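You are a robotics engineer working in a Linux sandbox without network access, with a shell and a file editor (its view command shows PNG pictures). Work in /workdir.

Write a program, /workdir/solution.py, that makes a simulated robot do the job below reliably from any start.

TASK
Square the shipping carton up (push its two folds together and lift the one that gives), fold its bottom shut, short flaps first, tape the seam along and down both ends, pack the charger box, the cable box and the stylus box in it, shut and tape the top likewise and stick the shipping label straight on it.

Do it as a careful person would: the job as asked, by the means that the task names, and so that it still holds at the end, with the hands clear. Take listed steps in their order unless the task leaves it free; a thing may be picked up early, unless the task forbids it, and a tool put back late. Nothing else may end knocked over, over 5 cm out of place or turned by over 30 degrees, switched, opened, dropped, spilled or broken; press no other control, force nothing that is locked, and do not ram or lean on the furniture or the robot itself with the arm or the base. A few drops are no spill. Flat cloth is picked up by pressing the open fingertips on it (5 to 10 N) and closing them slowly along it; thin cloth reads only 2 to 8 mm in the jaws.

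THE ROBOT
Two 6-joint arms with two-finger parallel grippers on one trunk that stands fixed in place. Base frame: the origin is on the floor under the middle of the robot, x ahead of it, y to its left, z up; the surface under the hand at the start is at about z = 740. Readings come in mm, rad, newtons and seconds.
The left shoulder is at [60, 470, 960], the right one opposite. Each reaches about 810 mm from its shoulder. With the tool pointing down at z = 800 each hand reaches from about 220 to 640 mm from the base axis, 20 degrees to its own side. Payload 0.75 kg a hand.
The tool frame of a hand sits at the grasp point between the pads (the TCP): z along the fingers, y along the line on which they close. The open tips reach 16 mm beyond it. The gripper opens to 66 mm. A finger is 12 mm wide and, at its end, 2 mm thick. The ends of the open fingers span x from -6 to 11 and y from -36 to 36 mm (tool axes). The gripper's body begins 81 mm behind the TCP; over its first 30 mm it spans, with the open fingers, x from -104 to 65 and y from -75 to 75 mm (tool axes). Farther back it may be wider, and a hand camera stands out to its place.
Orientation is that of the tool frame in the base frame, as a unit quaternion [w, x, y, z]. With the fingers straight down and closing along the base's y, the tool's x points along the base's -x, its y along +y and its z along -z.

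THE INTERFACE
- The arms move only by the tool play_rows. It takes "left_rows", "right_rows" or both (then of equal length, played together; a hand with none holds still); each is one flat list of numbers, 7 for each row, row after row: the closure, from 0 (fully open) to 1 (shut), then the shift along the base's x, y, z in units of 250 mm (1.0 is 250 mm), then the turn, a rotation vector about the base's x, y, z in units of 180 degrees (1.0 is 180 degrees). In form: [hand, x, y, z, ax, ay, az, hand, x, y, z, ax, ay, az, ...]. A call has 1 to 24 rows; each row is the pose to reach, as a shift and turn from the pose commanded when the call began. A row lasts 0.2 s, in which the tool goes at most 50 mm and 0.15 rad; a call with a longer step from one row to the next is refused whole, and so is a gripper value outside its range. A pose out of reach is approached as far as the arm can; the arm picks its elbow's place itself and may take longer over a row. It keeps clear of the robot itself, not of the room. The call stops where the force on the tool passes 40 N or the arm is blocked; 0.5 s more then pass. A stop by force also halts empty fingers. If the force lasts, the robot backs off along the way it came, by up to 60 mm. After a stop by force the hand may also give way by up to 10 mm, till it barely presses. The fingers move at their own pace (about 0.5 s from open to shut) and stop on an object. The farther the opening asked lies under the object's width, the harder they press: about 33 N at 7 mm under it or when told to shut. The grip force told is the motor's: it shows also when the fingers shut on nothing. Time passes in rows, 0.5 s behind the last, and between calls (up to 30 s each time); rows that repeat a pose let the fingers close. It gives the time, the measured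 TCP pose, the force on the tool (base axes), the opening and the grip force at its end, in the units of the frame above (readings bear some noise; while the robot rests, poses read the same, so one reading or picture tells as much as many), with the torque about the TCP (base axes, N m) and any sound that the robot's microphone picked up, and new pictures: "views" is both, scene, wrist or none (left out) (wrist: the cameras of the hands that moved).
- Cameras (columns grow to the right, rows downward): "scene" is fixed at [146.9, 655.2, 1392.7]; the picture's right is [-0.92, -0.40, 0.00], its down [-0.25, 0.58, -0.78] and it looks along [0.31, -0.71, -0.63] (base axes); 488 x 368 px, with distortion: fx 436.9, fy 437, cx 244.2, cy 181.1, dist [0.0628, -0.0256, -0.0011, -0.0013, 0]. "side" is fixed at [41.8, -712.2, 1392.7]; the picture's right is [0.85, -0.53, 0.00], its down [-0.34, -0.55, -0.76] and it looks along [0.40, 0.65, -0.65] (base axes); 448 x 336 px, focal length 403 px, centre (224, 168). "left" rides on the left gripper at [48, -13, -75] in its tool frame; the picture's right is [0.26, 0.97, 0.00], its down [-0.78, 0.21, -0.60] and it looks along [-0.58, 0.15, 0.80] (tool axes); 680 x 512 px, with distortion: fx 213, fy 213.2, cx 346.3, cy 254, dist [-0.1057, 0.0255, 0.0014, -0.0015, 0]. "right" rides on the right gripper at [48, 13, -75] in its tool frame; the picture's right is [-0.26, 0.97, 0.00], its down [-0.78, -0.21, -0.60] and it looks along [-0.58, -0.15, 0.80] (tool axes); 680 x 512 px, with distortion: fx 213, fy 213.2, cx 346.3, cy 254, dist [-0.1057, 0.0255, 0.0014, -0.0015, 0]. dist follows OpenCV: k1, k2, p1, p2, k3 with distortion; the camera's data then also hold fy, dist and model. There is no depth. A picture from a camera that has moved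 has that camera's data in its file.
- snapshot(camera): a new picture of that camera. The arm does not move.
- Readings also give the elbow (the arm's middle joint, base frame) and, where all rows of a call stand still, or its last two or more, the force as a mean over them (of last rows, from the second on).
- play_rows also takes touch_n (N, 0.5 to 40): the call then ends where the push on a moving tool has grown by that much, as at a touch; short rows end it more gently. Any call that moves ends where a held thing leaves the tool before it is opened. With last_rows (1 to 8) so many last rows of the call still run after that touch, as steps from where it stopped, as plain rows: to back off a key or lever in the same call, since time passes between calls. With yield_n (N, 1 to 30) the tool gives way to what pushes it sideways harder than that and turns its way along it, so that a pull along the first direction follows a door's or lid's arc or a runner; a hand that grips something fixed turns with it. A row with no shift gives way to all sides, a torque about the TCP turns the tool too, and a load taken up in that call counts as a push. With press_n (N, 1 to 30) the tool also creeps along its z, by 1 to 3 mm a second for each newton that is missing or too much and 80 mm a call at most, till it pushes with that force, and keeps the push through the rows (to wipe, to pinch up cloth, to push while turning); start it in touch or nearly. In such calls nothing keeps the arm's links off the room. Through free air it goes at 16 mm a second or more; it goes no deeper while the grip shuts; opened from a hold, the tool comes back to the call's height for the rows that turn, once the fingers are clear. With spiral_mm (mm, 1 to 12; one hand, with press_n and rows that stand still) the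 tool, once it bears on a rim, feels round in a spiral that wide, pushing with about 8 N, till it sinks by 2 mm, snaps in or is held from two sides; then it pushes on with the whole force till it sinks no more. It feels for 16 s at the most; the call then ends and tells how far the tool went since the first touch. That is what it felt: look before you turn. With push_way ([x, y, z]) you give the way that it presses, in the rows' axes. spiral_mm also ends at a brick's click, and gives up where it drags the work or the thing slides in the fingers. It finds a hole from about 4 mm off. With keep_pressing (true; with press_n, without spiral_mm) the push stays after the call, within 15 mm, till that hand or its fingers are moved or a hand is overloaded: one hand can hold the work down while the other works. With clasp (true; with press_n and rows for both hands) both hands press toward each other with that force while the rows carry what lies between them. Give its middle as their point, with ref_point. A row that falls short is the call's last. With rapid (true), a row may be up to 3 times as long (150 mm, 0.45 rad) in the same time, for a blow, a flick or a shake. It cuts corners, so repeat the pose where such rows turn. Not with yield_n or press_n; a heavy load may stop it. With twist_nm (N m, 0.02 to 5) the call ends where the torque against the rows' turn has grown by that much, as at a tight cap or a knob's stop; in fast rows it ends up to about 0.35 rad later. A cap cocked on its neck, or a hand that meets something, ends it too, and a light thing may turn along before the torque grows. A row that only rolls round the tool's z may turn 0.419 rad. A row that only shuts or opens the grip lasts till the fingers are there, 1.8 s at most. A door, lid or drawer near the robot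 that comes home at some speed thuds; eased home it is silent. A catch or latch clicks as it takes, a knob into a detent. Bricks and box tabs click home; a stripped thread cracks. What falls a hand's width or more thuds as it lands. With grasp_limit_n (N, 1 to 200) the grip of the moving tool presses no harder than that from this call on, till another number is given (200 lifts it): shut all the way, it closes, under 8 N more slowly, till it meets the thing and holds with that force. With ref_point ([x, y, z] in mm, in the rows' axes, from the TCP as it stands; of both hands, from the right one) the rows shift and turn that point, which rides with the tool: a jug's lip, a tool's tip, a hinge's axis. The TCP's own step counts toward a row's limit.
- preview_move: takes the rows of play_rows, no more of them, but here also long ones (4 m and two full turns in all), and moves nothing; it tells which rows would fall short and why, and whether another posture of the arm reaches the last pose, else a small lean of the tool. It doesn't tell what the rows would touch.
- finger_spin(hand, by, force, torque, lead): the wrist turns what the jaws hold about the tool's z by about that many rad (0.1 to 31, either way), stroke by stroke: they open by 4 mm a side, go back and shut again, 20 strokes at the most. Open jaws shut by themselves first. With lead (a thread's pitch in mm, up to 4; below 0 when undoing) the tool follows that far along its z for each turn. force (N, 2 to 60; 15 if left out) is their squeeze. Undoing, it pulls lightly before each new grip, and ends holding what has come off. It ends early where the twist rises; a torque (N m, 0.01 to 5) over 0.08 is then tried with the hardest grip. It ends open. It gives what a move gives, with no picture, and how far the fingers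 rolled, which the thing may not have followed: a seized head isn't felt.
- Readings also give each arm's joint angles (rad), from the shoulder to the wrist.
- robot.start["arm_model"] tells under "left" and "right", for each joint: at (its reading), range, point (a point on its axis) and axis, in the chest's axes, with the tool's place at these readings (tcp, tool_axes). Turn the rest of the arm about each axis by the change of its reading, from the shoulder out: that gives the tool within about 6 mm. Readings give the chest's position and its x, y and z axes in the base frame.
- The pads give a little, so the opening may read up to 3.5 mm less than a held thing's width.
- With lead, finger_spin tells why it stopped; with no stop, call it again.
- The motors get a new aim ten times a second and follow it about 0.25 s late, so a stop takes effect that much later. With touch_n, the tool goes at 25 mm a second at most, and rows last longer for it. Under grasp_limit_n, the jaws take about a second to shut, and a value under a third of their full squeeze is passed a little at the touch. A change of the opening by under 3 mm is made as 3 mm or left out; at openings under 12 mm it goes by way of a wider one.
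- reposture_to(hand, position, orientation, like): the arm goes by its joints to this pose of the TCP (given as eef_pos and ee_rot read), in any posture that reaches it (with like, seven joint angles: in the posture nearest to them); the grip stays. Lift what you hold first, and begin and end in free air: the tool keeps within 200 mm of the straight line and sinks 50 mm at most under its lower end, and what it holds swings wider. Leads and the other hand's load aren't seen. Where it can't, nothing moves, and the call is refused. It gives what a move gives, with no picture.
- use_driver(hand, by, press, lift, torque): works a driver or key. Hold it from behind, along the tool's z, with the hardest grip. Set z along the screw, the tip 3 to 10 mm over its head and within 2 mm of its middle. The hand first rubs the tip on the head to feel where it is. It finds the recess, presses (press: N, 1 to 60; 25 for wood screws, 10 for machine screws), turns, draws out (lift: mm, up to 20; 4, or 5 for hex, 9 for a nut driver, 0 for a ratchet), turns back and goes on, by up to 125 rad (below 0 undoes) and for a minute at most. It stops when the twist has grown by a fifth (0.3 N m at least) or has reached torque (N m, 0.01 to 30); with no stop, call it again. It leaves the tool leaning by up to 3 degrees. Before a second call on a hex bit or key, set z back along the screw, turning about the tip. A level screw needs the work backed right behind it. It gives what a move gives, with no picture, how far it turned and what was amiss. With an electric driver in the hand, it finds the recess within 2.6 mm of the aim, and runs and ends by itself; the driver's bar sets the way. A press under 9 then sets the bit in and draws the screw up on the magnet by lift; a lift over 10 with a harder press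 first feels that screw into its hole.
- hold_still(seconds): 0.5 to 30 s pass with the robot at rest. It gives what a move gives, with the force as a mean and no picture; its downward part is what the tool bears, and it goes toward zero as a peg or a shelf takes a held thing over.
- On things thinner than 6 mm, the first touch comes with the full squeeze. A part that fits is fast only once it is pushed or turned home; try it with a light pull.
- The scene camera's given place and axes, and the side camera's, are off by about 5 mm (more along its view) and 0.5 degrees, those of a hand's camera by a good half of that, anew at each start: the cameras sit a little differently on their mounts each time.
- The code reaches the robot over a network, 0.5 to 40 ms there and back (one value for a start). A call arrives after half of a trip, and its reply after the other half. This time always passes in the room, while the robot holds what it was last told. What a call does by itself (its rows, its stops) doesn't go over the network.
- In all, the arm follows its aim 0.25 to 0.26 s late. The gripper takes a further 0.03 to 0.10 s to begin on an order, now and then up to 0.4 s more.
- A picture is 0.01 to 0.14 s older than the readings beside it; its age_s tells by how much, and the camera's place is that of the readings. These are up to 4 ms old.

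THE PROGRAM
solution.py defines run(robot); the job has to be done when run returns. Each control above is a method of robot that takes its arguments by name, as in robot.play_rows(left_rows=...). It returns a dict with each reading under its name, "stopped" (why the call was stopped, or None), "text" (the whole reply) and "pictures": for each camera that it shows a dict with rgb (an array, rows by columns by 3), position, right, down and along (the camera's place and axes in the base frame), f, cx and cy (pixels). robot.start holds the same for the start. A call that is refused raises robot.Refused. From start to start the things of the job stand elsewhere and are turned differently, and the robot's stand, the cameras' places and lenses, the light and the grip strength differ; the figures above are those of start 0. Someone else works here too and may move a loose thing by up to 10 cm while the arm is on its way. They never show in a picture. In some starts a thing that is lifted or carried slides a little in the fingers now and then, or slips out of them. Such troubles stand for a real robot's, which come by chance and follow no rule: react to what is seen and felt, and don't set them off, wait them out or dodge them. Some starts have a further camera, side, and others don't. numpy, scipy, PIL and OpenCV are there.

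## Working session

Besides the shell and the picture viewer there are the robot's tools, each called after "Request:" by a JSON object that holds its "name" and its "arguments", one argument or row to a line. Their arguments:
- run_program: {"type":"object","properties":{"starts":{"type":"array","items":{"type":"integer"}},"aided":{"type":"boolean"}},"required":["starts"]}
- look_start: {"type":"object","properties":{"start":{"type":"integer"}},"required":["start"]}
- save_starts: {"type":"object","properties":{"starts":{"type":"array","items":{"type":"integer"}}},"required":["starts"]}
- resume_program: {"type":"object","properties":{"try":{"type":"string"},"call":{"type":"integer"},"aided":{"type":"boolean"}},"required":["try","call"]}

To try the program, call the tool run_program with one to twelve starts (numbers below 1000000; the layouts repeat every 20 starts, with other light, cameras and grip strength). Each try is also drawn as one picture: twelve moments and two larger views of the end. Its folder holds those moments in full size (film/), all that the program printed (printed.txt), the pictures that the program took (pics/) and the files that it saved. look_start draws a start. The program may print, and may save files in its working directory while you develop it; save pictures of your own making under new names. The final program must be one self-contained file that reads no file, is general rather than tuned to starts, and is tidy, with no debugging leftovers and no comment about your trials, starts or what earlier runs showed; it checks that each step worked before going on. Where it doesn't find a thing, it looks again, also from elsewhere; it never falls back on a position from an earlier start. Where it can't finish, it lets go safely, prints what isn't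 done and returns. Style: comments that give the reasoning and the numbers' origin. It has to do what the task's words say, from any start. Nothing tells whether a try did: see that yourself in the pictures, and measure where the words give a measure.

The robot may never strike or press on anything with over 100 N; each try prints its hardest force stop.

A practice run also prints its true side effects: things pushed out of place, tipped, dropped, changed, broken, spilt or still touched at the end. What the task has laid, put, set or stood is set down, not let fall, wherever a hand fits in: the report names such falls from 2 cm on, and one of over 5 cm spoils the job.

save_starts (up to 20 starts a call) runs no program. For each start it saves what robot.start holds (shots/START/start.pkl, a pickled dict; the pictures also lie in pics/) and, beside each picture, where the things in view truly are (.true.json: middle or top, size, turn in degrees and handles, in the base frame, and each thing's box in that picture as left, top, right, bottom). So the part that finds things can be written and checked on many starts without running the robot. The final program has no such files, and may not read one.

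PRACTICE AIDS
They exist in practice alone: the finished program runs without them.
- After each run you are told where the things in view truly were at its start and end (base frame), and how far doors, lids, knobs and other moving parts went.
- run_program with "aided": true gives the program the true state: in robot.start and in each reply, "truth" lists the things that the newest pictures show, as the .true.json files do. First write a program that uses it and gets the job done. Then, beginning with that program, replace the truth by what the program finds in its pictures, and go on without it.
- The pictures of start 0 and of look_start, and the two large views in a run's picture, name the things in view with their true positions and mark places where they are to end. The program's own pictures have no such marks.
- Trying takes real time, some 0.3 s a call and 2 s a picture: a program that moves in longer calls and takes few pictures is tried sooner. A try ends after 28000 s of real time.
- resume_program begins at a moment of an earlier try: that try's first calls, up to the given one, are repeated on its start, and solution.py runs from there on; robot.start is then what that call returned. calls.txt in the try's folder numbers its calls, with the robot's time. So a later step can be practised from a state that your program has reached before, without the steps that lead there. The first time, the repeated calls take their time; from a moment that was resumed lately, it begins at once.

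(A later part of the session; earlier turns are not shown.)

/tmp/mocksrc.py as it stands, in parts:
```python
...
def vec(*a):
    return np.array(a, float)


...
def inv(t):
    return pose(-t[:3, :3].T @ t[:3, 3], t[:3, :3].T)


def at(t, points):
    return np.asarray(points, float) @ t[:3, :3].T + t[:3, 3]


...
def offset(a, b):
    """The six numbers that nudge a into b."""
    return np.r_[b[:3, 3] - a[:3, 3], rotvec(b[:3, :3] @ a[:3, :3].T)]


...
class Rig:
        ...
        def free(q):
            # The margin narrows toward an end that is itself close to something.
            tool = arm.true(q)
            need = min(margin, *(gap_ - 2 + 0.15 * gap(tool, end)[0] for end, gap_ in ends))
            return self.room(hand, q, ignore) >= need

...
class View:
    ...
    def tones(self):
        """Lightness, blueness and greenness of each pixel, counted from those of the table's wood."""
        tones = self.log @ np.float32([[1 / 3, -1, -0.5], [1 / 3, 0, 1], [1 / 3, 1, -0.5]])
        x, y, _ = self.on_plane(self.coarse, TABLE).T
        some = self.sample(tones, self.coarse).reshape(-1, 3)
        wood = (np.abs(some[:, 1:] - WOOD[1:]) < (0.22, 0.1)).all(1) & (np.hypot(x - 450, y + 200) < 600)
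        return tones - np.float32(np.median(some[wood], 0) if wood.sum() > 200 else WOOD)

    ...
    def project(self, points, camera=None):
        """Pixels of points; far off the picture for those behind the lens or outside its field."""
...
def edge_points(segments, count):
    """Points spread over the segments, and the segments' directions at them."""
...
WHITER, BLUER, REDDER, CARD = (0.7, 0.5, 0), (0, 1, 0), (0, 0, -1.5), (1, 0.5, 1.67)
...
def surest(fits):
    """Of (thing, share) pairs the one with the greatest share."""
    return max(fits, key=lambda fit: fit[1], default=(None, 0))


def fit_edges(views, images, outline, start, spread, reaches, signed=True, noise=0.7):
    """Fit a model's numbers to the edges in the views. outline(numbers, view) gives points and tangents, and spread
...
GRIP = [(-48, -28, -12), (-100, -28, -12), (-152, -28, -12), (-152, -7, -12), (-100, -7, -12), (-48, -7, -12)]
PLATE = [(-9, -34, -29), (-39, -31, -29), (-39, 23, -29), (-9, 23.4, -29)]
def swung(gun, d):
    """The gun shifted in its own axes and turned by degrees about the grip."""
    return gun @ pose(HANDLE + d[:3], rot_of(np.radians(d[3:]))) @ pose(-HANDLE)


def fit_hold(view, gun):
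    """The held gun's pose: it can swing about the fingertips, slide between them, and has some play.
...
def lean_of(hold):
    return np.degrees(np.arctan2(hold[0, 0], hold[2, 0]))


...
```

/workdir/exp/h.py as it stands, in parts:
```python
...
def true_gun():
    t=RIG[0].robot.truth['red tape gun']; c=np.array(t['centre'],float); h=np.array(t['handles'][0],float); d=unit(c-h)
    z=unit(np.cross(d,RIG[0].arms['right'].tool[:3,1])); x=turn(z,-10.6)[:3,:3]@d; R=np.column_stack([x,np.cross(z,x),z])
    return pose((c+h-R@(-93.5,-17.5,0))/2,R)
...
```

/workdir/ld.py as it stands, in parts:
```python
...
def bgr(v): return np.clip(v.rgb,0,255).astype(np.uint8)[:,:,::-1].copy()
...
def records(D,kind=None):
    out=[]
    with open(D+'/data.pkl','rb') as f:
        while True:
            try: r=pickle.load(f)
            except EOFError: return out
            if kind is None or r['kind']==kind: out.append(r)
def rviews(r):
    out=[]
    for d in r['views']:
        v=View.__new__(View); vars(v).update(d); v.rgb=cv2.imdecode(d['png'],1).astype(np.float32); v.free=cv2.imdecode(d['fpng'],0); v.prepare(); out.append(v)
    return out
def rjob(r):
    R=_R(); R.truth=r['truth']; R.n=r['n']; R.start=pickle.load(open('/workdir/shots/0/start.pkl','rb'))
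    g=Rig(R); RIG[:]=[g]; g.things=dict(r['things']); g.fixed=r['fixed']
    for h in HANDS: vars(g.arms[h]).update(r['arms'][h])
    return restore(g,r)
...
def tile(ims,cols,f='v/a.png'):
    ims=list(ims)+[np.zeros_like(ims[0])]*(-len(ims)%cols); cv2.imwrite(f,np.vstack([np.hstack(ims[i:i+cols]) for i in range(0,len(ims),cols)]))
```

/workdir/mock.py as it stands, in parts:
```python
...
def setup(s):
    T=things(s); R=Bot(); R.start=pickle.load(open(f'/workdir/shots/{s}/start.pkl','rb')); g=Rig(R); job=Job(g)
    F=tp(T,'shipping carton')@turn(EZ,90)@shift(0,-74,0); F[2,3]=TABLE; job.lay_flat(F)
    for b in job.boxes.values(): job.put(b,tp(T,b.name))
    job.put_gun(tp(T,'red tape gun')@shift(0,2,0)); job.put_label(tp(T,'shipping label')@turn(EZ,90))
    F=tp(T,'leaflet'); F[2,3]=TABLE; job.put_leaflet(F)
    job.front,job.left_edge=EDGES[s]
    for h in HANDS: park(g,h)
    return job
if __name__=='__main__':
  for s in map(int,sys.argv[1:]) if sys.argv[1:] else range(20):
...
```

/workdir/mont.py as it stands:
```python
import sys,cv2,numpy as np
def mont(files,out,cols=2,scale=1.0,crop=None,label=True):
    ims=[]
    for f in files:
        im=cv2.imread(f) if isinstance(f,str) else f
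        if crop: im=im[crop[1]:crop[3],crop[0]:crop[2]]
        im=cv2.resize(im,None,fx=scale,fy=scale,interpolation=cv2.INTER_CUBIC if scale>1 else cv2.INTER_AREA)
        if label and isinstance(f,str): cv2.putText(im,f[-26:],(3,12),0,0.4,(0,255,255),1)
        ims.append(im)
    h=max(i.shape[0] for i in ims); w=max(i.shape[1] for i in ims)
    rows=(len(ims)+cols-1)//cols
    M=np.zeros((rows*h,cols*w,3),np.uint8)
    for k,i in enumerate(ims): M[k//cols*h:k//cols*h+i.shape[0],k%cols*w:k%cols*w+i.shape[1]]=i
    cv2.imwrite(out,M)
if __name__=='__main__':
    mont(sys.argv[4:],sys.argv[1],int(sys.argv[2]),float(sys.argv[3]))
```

```bash
cd /workdir && grep -v "share\|approach" runs/087_start2/out.txt | sed -n '/#312/,/#318/p;/#329/,/#341/p;/#362/,/#370/p' | cut -c1-150; grep -h "sight_hold" runs/087_start2/out.txt | sed 's/.*err//' | tr -d '\n' | cut -c1-900; grep "hold share" runs/087_start2/out.txt | awk '{printf $3" "}'
```

```text
#312 (-139, 4, 78) roller [  -6. -151.  -24.] phi 71 lean -1 play -2 e [-0. -0. -2.] C [ 370. -222.] 6 
#314 sight_hold lean 48.5 (48.7) handle [14. -0. 19.] roller err [-1. -1.  5.]
#314 ('steer', -134, -4, 78) roller [  -5. -143.  -29.] phi 72 lean -1 play -1 e [-0. -0. -3.] C [ 370. -222.] 6 
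#316 sight_hold lean 48.5 (48.4) handle [14. -0. 19.] roller err [-1. -1.  3.]
#316 ('steer', -134, -4, 78) roller [  -1. -136.   -6.] phi 78 lean 0 play -2 e [-0. -0. -2.] C [ 370. -222.] 6 
#317 (-111, -1, 78) roller [  -1. -126.  -29.] phi 71 lean 0 play -8 e [ 0. -4. -1.] C [ 370. -222.] 6 rip
#318 (-111, -47, 78) roller [  -3. -127.  -77.] phi 70 lean -0 play -8 e [ 1. -3. -1.] C [ 370. -222.] 6 
#329 (153, 35, 0) roller [  4. 150.  25.] phi -0 lean 1 play -2 e [ 1. -1. -7.] C [ 370. -223.] 6 
#331 sight_hold lean 44.3 (46.9) handle [18.  0. 21.] roller err [ 0. -0. 14.]
#331 ('steer', 145, -48, 0) roller [  5. 142. -61.] phi -0 lean 1 play -2 e [  2.   0. -10.] C [ 370. -223.] 6 
#333 sight_hold lean 44.7 (47.4) handle [18.  1. 20.] roller err [-0.  1. 15.]
#333 ('steer', 145, -48, 0) roller [-14. 143. -44.] phi -0 lean -3 play -2 e [ 1. -0. -7.] C [ 370. -223.] 6 
#341 (121, -38, 0, 6) roller [-12. 127. -46.] phi 1 lean -2 play 3 e [-0.  4. -8.] C [ 370. -223.] 6 
#362 (-139, 4, 78) roller [   4. -153.  -35.] phi 69 lean 2 play -3 e [-1.  0. -3.] C [ 371. -223.] 6 
#364 sight_hold lean 45.1 (45.4) handle [22. -1. 22.] roller err [-1.  1.  3.]
#364 ('steer', -134, -4, 78) roller [   3. -148.  -43.] phi 68 lean 1 play -3 e [-0.  1. -3.] C [ 371. -223.] 6 
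#366 sight_hold lean 45.4 (45.3) handle [22. -1. 22.] roller err [-1. -1.  3.]
#366 ('steer', -134, -4, 78) roller [  -0. -137.   -8.] phi 78 lean -0 play -2 e [ 0. -1. -4.] C [ 371. -223.] 6 
#368 sight_hold lean 45.5 (45.1) handle [23. -1. 22.] roller err [-1.  0.  2.]
#368 ('steer', -134, -4, 78) roller [   1. -134.   -6.] phi 78 lean 0 play -3 e [-0. -0. -4.] C [ 371. -223.] 6 
#369 (-110, 0, 78) roller [ -10. -126.  -33.] phi 70 lean -3 play -9 e [ 1. -3. -2.] C [ 371. -223.] 6 
#370 (-110, -45, 78) roller [ -15. -127.  -81.] phi 70 lean -4 play -10 e [ 1. -3. -1.] C [ 371. -223.] 6 
 [-0. -1.  6.] [-2. -3.  6.] [-2. -2.  5.] [-0. -1. 11.] [-2. -2.  8.] [-1. -1.  5.] [-1. -1.  3.] [ 0. -0. 14.] [-0.  1. 15.] [-1. -2.  8.] [-1.  1.  3.] [-1. -1.  3.] [-1.  0.  2.] [-0. -2.  4.] [ 1. -1. 11.] [ 0. -0. 11.] [-1. -2.  6.] [-1. -1.  5.] [-1. -0.  5.] [-1. -2.  3.] [-1. -1.  5.] [-0. -2.  5.] [-1. -2.  4.] [ 0. -2. 13.] [ 1. -0. 14.] [ 1. -1. 13.] [-1. -1.  7.] [-1. -0.  3.] [-1. -0.  2.] [-1. -0.  3.] [-1. -2.  5.] [-1. -3.  3.] [ 1. -1. 11.] [ 0. -2. 12.] [-1. -2.  5.] [-2. -2.  6.] [-1.  1.  5.] [-1. -3.  5.] [ 1. -3. 12.] [ 0. -2. 14.]
0.71 0.71 0.69 0.62 0.79 0.74 0.67 0.66 0.66 0.68 0.82 0.79 0.78 0.76 0.67 0.65 0.71 0.70 0.71 0.70 0.74 0.76 0.68 0.65 0.68 0.66 0.66 0.75 0.70 0.71 0.73 0.74 0.66 0.65 0.77 0.69 0.69 0.76 0.69 0.63 
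```

```bash
cd /workdir && sed -n 1,200p ld.py | grep -n "^def " ; cat /tmp/h1.py; grep -n "def overlay" -A12 ld.py; grep -n "def records" -A22 ld.py
```

```text
5:def last(k=1): return sorted(glob.glob('runs/*'))[-k]
6:def rpose(r,h):
8:def q6(r,h): return np.array(r[h+'_joint angles'])[[0,1,3,4,5,6]]
9:def things(s):
14:def load(D): return pickle.load(open(D+'/log.pkl','rb'))
15:def plane(v,T,u0,u1,v0,v1,s=2,grid=20,gain=1.0):
24:def views(f):
29:def bgr(v): return np.clip(v.rgb,0,255).astype(np.uint8)[:,:,::-1].copy()
32:def replay(D,n):
42:def offline(f):
47:def records(D,kind=None):
54:def rviews(r):
59:def rjob(r):
64:def survey_dir(s): return sorted(glob.glob('/workdir/runs/07[789]_start%d'%s))[-1]
65:def drift(D):
69:def overlay(v,segs,img=None,size=300,colour=(0,255,0),pad=12,n=12):
77:def tile(ims,cols,f='v/a.png'):
import sys; sys.path.insert(0,'/workdir')
from ld import *
D=sys.argv[1]
r=records(D,'sight_hold')[-1]; job=rjob(r); v=rviews(r)[0]; v.free[:]=1
tool=job.rig.arms['right'].tool; G=true_gun()
print('true lean',lean_of(inv(tool)@G),'guess',lean_of(job.hold),'handle',at(inv(tool)@G,HANDLE))
im=bgr(v)
def draw(g,col):
    segs=list(zip(GRIP,GRIP[1:]))+list(zip(PLATE,PLATE[1:]))
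    for p in v.project(at(g,edge_points(segs,12)[0])): cv2.circle(im,(int(p[0]),int(p[1])),1,col,-1)
draw(G,(0,255,0))
for lean in (0,-20,-40,20):
    g,s=fit_hold(v,swung(tool@job.hold,vec(0,0,0,0,lean,0))); print(lean,lean_of(inv(tool)@swung(tool@job.hold,vec(0,0,0,0,lean,0))),lean_of(inv(tool)@g),s)
    if lean==0: draw(g,(255,0,0))
cv2.imwrite('v/a.png',im)
69:def overlay(v,segs,img=None,size=300,colour=(0,255,0),pad=12,n=12):
70-    "crop round the segments, with dots on them"
71-    P=edge_points(segs,n)[0]; px=v.project(P); ok=px[:,0]>-500
72-    if ok.sum()<3: return np.zeros((size,size,3),np.uint8)
73-    px=px[ok]; H,W=v.rgb.shape[:2]; lo=np.maximum(px.min(0),0); hi=np.minimum(px.max(0),(W,H)); c=(lo+hi)/2; r=max((hi-lo).max()/2+pad,10); k=size/2/r
74-    im=cv2.warpAffine(bgr(v) if img is None else img,np.array([[k,0,size/2-k*c[0]],[0,k,size/2-k*c[1]]]),(size,size),flags=cv2.INTER_LINEAR)
75-    for p in (px-c)*k+size/2: cv2.circle(im,(int(round(p[0])),int(round(p[1]))),1,colour,-1)
76-    return im
77-def tile(ims,cols,f='v/a.png'):
78-    ims=list(ims)+[np.zeros_like(ims[0])]*(-len(ims)%cols); cv2.imwrite(f,np.vstack([np.hstack(ims[i:i+cols]) for i in range(0,len(ims),cols)]))
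47:def records(D,kind=None):
48-    out=[]
49-    with open(D+'/data.pkl','rb') as f:
50-        while True:
51-            try: r=pickle.load(f)
52-            except EOFError: return out
53-            if kind is None or r['kind']==kind: out.append(r)
54-def rviews(r):
55-    out=[]
56-    for d in r['views']:
57-        v=View.__new__(View); vars(v).update(d); v.rgb=cv2.imdecode(d['png'],1).astype(np.float32); v.free=cv2.imdecode(d['fpng'],0); v.prepare(); out.append(v)
58-    return out
59-def rjob(r):
60-    R=_R(); R.truth=r['truth']; R.n=r['n']; R.start=pickle.load(open('/workdir/shots/0/start.pkl','rb'))
61-    g=Rig(R); RIG[:]=[g]; g.things=dict(r['things']); g.fixed=r['fixed']
62-    for h in HANDS: vars(g.arms[h]).update(r['arms'][h])
63-    return restore(g,r)
64-def survey_dir(s): return sorted(glob.glob('/workdir/runs/07[789]_start%d'%s))[-1]
65-def drift(D):
66-    "calibrated frame <- true frame"
67-    r=next(iter(records(D,'survey'))); t=r['truth']['shipping carton']; F=flat_pose(*t['centre'][:2],t['yaw'])@turn(EZ,90)@shift(0,-74,0)
68-    return r['job']['flat']@inv(F)
69-def overlay(v,segs,img=None,size=300,colour=(0,255,0),pad=12,n=12):
```

```bash
cd /workdir && cat > /tmp/h2.py <<'E'
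import sys; sys.path.insert(0,'/workdir')
from ld import *
D=sys.argv[1]; R={r['n']:r for r in records(D,'sight_hold')}; ims=[]
for n in map(int,sys.argv[2:]):
    r=R[n]; job=rjob(r); v=rviews(r)[0]; v.free[:]=1
    tool=job.rig.arms['right'].tool; G=true_gun(); im=cv2.resize(bgr(v),None,fx=2,fy=2,interpolation=cv2.INTER_CUBIC)
    g,s=fit_hold(v,tool@job.hold); print(n,lean_of(inv(tool)@G),lean_of(inv(tool)@g),s,(offset(np.eye(4),inv(G)@g)*(1,1,1,57,57,57)))
    segs=list(zip(GRIP,GRIP[1:]))+list(zip(PLATE,PLATE[1:]))+[((142,-50,-24),(142,-50,24))]
    for p in v.project(at(g,edge_points(segs,12)[0])): cv2.circle(im,(int(2*p[0]+1),int(2*p[1]+1)),1,(0,255,0),-1)
    ims.append(im[0:900,380:1080])
tile(ims,len(ims))
E
python3 /tmp/h2.py runs/087_start2 316 333
```

```text
316 48.4159368777475 48.48172122643093 0.6702127659574468 [-1.   0.   3.4 -0.1  0.1 -0.5]
333 47.40870771275061 44.748126018477556 0.6630434782608695 [ 0.1  0.6  4.5 -4.  -2.6 -0.1]
```

View /workdir/v/a.png

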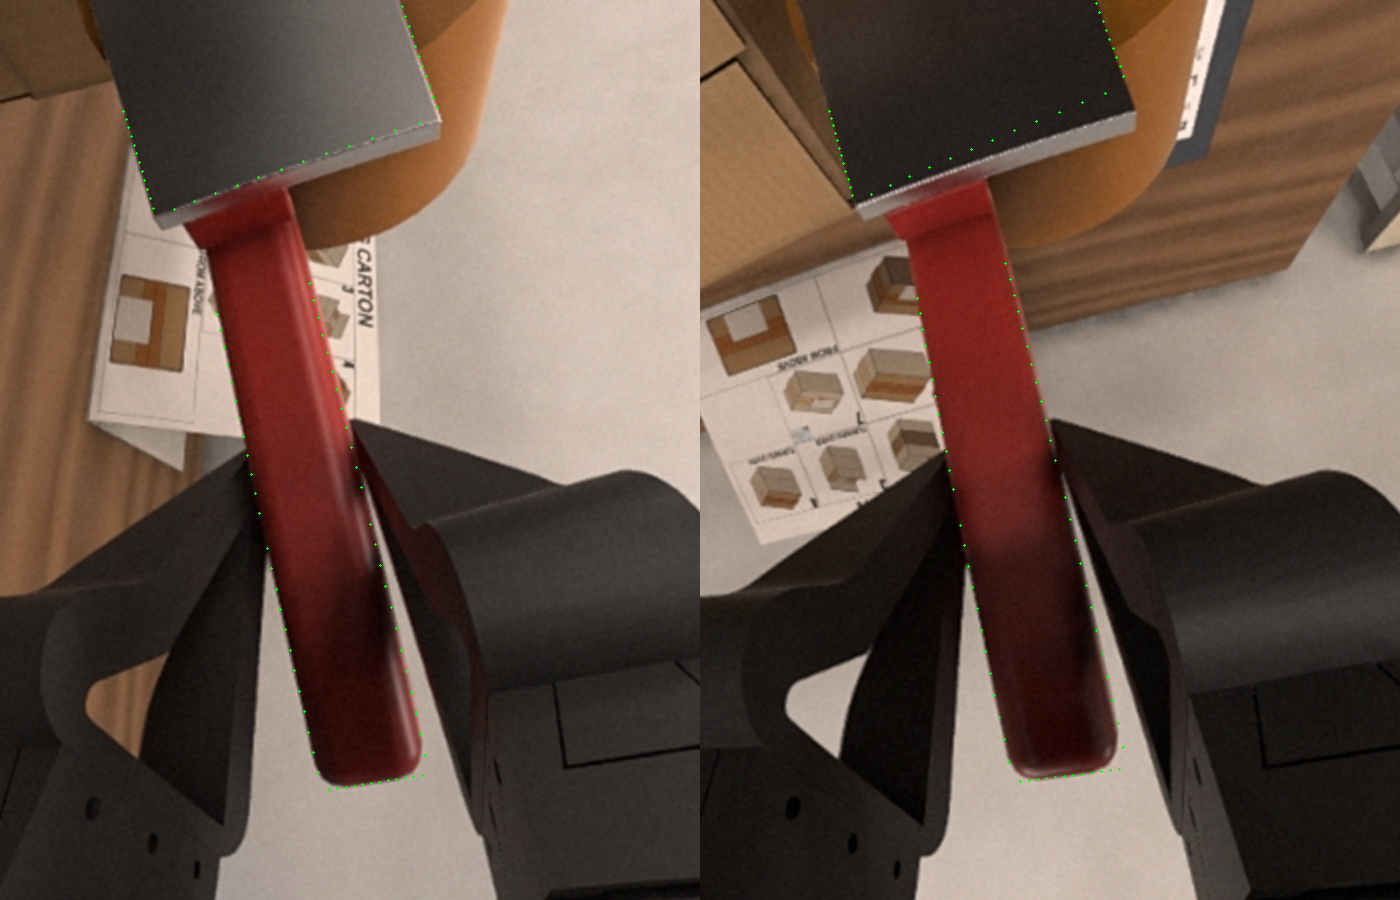

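```bash
cd /workdir && cat > /tmp/h3.py <<'E'
import sys; sys.path.insert(0,'/workdir')
from ld import *
C=[]
for D in ['runs/087_start2']+sorted(glob.glob('runs/08[1-6]_*')):
    try: RS=records(D,'sight_hold')
    except Exception: continue
    for r in RS[::1 if '087' in D else 2]:
        R=type('R',(),{})(); 
        tool=None
        job=rjob(dict(r,carton=None)); tool=job.rig.arms['right'].tool
        if r['truth']['red tape gun']['n']<r['n']-1: continue
        v=rviews(r)[0]; v.free[:]=1; t=r['truth']['red tape gun']
        C.append((D[5:8],r['n'],v,tool,job.hold,true_gun()))
def ev(f,name):
    E=[];S=[];t=time.time()
    for D,n,v,tool,hold,G in C:
        g,s=f(v,tool@hold,tool); d=G[:3,:3].T@(g[:3,0]); E.append(np.degrees(d[1:])); S.append(s)
    E=np.array(E); print(name,len(E),'mean',E.mean(0).round(2),'sd',E.std(0).round(2),'worst',np.sort(np.abs(E[:,1]))[-5:],'share %.2f %.2f'%(np.mean(S),np.min(S)),'%.1fs'%((time.time()-t)/len(C)),flush=True)
import time
def cur(v,g,tool): return surest(fit_hold(v,swung(g,vec(0,0,0,0,l,0))) for l in (0,-20,20))
def mk(spread,plate_n,starts,handle_w=10,reaches=(4,3,2,1,.7),noise=0):
    def f(view,gun,tool):
        handle=list(zip(GRIP,GRIP[1:]))
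        def run(image,P,start,reaches,spread):
            points,tangents=P
            def outline(d,_): return at(swung(gun,d),points),tangents@swung(gun,d)[:3,:3].T,np.ones(len(points),bool)
            return fit_edges([view],[image],outline,start,spread,reaches,image.ndim==2,0.5*(image.ndim==2)+noise)
        d,_=surest(run(view.tones@np.float32(REDDER),edge_points(handle+[((-39,-9,-25),(-39,-26,-25))],10),vec(0,0,0,0,l,0),(15,12,8,5,3),(12,3,8,3,20,8)) for l in (0,-20,20))
        a=edge_points(handle,handle_w); b=edge_points([((-39,-29,-25),(-39,21,-25)),*zip(PLATE,PLATE[1:])],plate_n)
        P=[np.vstack(x) for x in zip(a,b)]
        d,s=surest(run(view.rgb/100,P,d+np.array(e),reaches,spread) for e in starts)
        return swung(gun,d),s
    return f
Z=[0]*6
if __name__=='__main__':
    ev(cur,'cur')
    ev(mk((12,3,8,3,20,8),20,[Z]),'plate20')
    S=[Z,(3,0,0,0,0,0),(-3,0,0,0,0,0),(0,0,0,4,0,0),(0,0,0,-4,0,0),(0,0,0,0,3,0),(0,0,0,0,-3,0)]
    ev(mk((12,3,8,3,20,8),20,S),'plate20 multi')
    ev(mk((12,3,8,6,20,8),20,S),'plate20 multi roll6')
E
python3 /tmp/h3.py
```

```text
cur 55 mean [-0.3  0.7] sd [0.2 0.9] worst [2.4 2.5 2.6 2.7 2.7] share 0.71 0.62 0.0s
plate20 55 mean [-0.3  0.6] sd [0.3 1.2] worst [2.5 2.5 2.6 2.7 2.8] share 0.72 0.55 0.0s
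plate20 multi 55 mean [-0.3  0.1] sd [0.3 0.6] worst [0.7 0.9 1.7 2.1 2.6] share 0.79 0.73 0.1s
plate20 multi roll6 55 mean [-0.3  0. ] sd [0.3 0.6] worst [0.7 0.9 1.6 2.1 2.7] share 0.79 0.73 0.1s
```

```bash
cd /workdir && cat > /tmp/h4.py <<'E'
import sys; sys.path.insert(0,'/tmp')
from h3 import *
S=[(x,0,0,r,l,0) for x in(-3,0,3) for r in(-4,0,4) for l in(-3,0,3)]
ev(mk((12,3,8,3,20,8),20,S),'27')
S2=[(x,0,z,0,l,0) for x in(-3,0,3) for z in(-2,2) for l in(-3,0,3)]
ev(mk((12,3,8,3,20,8),20,S2),'18 z')
ev(mk((12,3,8,3,20,8),20,S,reaches=(3,2,1,.7)),'27 r3')
ev(mk((12,3,8,3,20,8),20,S,handle_w=6),'27 h6')
S3=[(x,0,0,0,l,0) for x in(-3,0,3) for l in(-3,0,3)]
ev(mk((12,3,8,3,20,8),20,S3,reaches=(6,4,3,2,1,.7)),'9 r6')
E
python3 /tmp/h4.py
```

```text
27 55 mean [-0.2 -0.1] sd [0.4 1. ] worst [2.1 2.5 2.6 3.  3.9] share 0.79 0.74 0.2s
18 z 55 mean [-0.2 -0.1] sd [0.4 1. ] worst [2.1 2.5 2.6 3.  3.8] share 0.79 0.74 0.1s
27 r3 55 mean [-0.2 -0.2] sd [0.4 1. ] worst [2.5 2.6 2.7 3.1 3.9] share 0.79 0.74 0.1s
27 h6 55 mean [-0.3  0.1] sd [0.3 0.8] worst [2.1 2.5 2.5 2.5 3.1] share 0.82 0.76 0.2s
9 r6 55 mean [-0.3  0.2] sd [0.2 0.3] worst [0.7 0.7 0.7 0.9 1. ] share 0.79 0.73 0.1s
```

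```bash
cd /workdir && cat > /tmp/h4.py <<'E'
import sys; sys.path.insert(0,'/tmp')
from h3 import *
S3=[(x,0,0,0,l,0) for x in(-3,0,3) for l in(-3,0,3)]; S1=[(x,0,0,0,0,0) for x in(-3,0,3)]
for S in([Z],S1,S3):
  for r in((6,4,3,2,1,.7),(8,6,4,3,2,1,.7),(6,6,4,3,2,1,.7,.7)):
    ev(mk((12,3,8,3,20,8),20,S,reaches=r),'%d %s'%(len(S),r))
E
python3 /tmp/h4.py
```

```text
1 (6, 4, 3, 2, 1, 0.7) 55 mean [-0.3  0.3] sd [0.2 0.6] worst [1.  1.2 2.4 2.5 2.6] share 0.77 0.58 0.0s
1 (8, 6, 4, 3, 2, 1, 0.7) 55 mean [-0.3  0.2] sd [0.2 0.5] worst [0.7 0.7 0.9 1.  2.7] share 0.78 0.65 0.0s
1 (6, 6, 4, 3, 2, 1, 0.7, 0.7) 55 mean [-0.3  0.2] sd [0.2 0.4] worst [0.7 0.7 0.7 0.9 1. ] share 0.78 0.73 0.0s
3 (6, 4, 3, 2, 1, 0.7) 55 mean [-0.3  0.2] sd [0.2 0.4] worst [0.7 0.7 0.7 0.9 1. ] share 0.79 0.73 0.0s
3 (8, 6, 4, 3, 2, 1, 0.7) 55 mean [-0.3  0.2] sd [0.2 0.4] worst [0.7 0.7 0.7 0.9 1. ] share 0.79 0.73 0.0s
3 (6, 6, 4, 3, 2, 1, 0.7, 0.7) 55 mean [-0.3  0.2] sd [0.2 0.3] worst [0.7 0.7 0.7 0.9 1. ] share 0.79 0.73 0.0s
9 (6, 4, 3, 2, 1, 0.7) 55 mean [-0.3  0.2] sd [0.2 0.3] worst [0.7 0.7 0.7 0.9 1. ] share 0.79 0.73 0.1s
9 (8, 6, 4, 3, 2, 1, 0.7) 55 mean [-0.3  0.2] sd [0.2 0.3] worst [0.7 0.7 0.7 0.9 1. ] share 0.79 0.73 0.1s
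9 (6, 6, 4, 3, 2, 1, 0.7, 0.7) 55 mean [-0.3  0.2] sd [0.2 0.3] worst [0.7 0.7 0.7 0.9 1. ] share 0.79 0.73 0.1s
```

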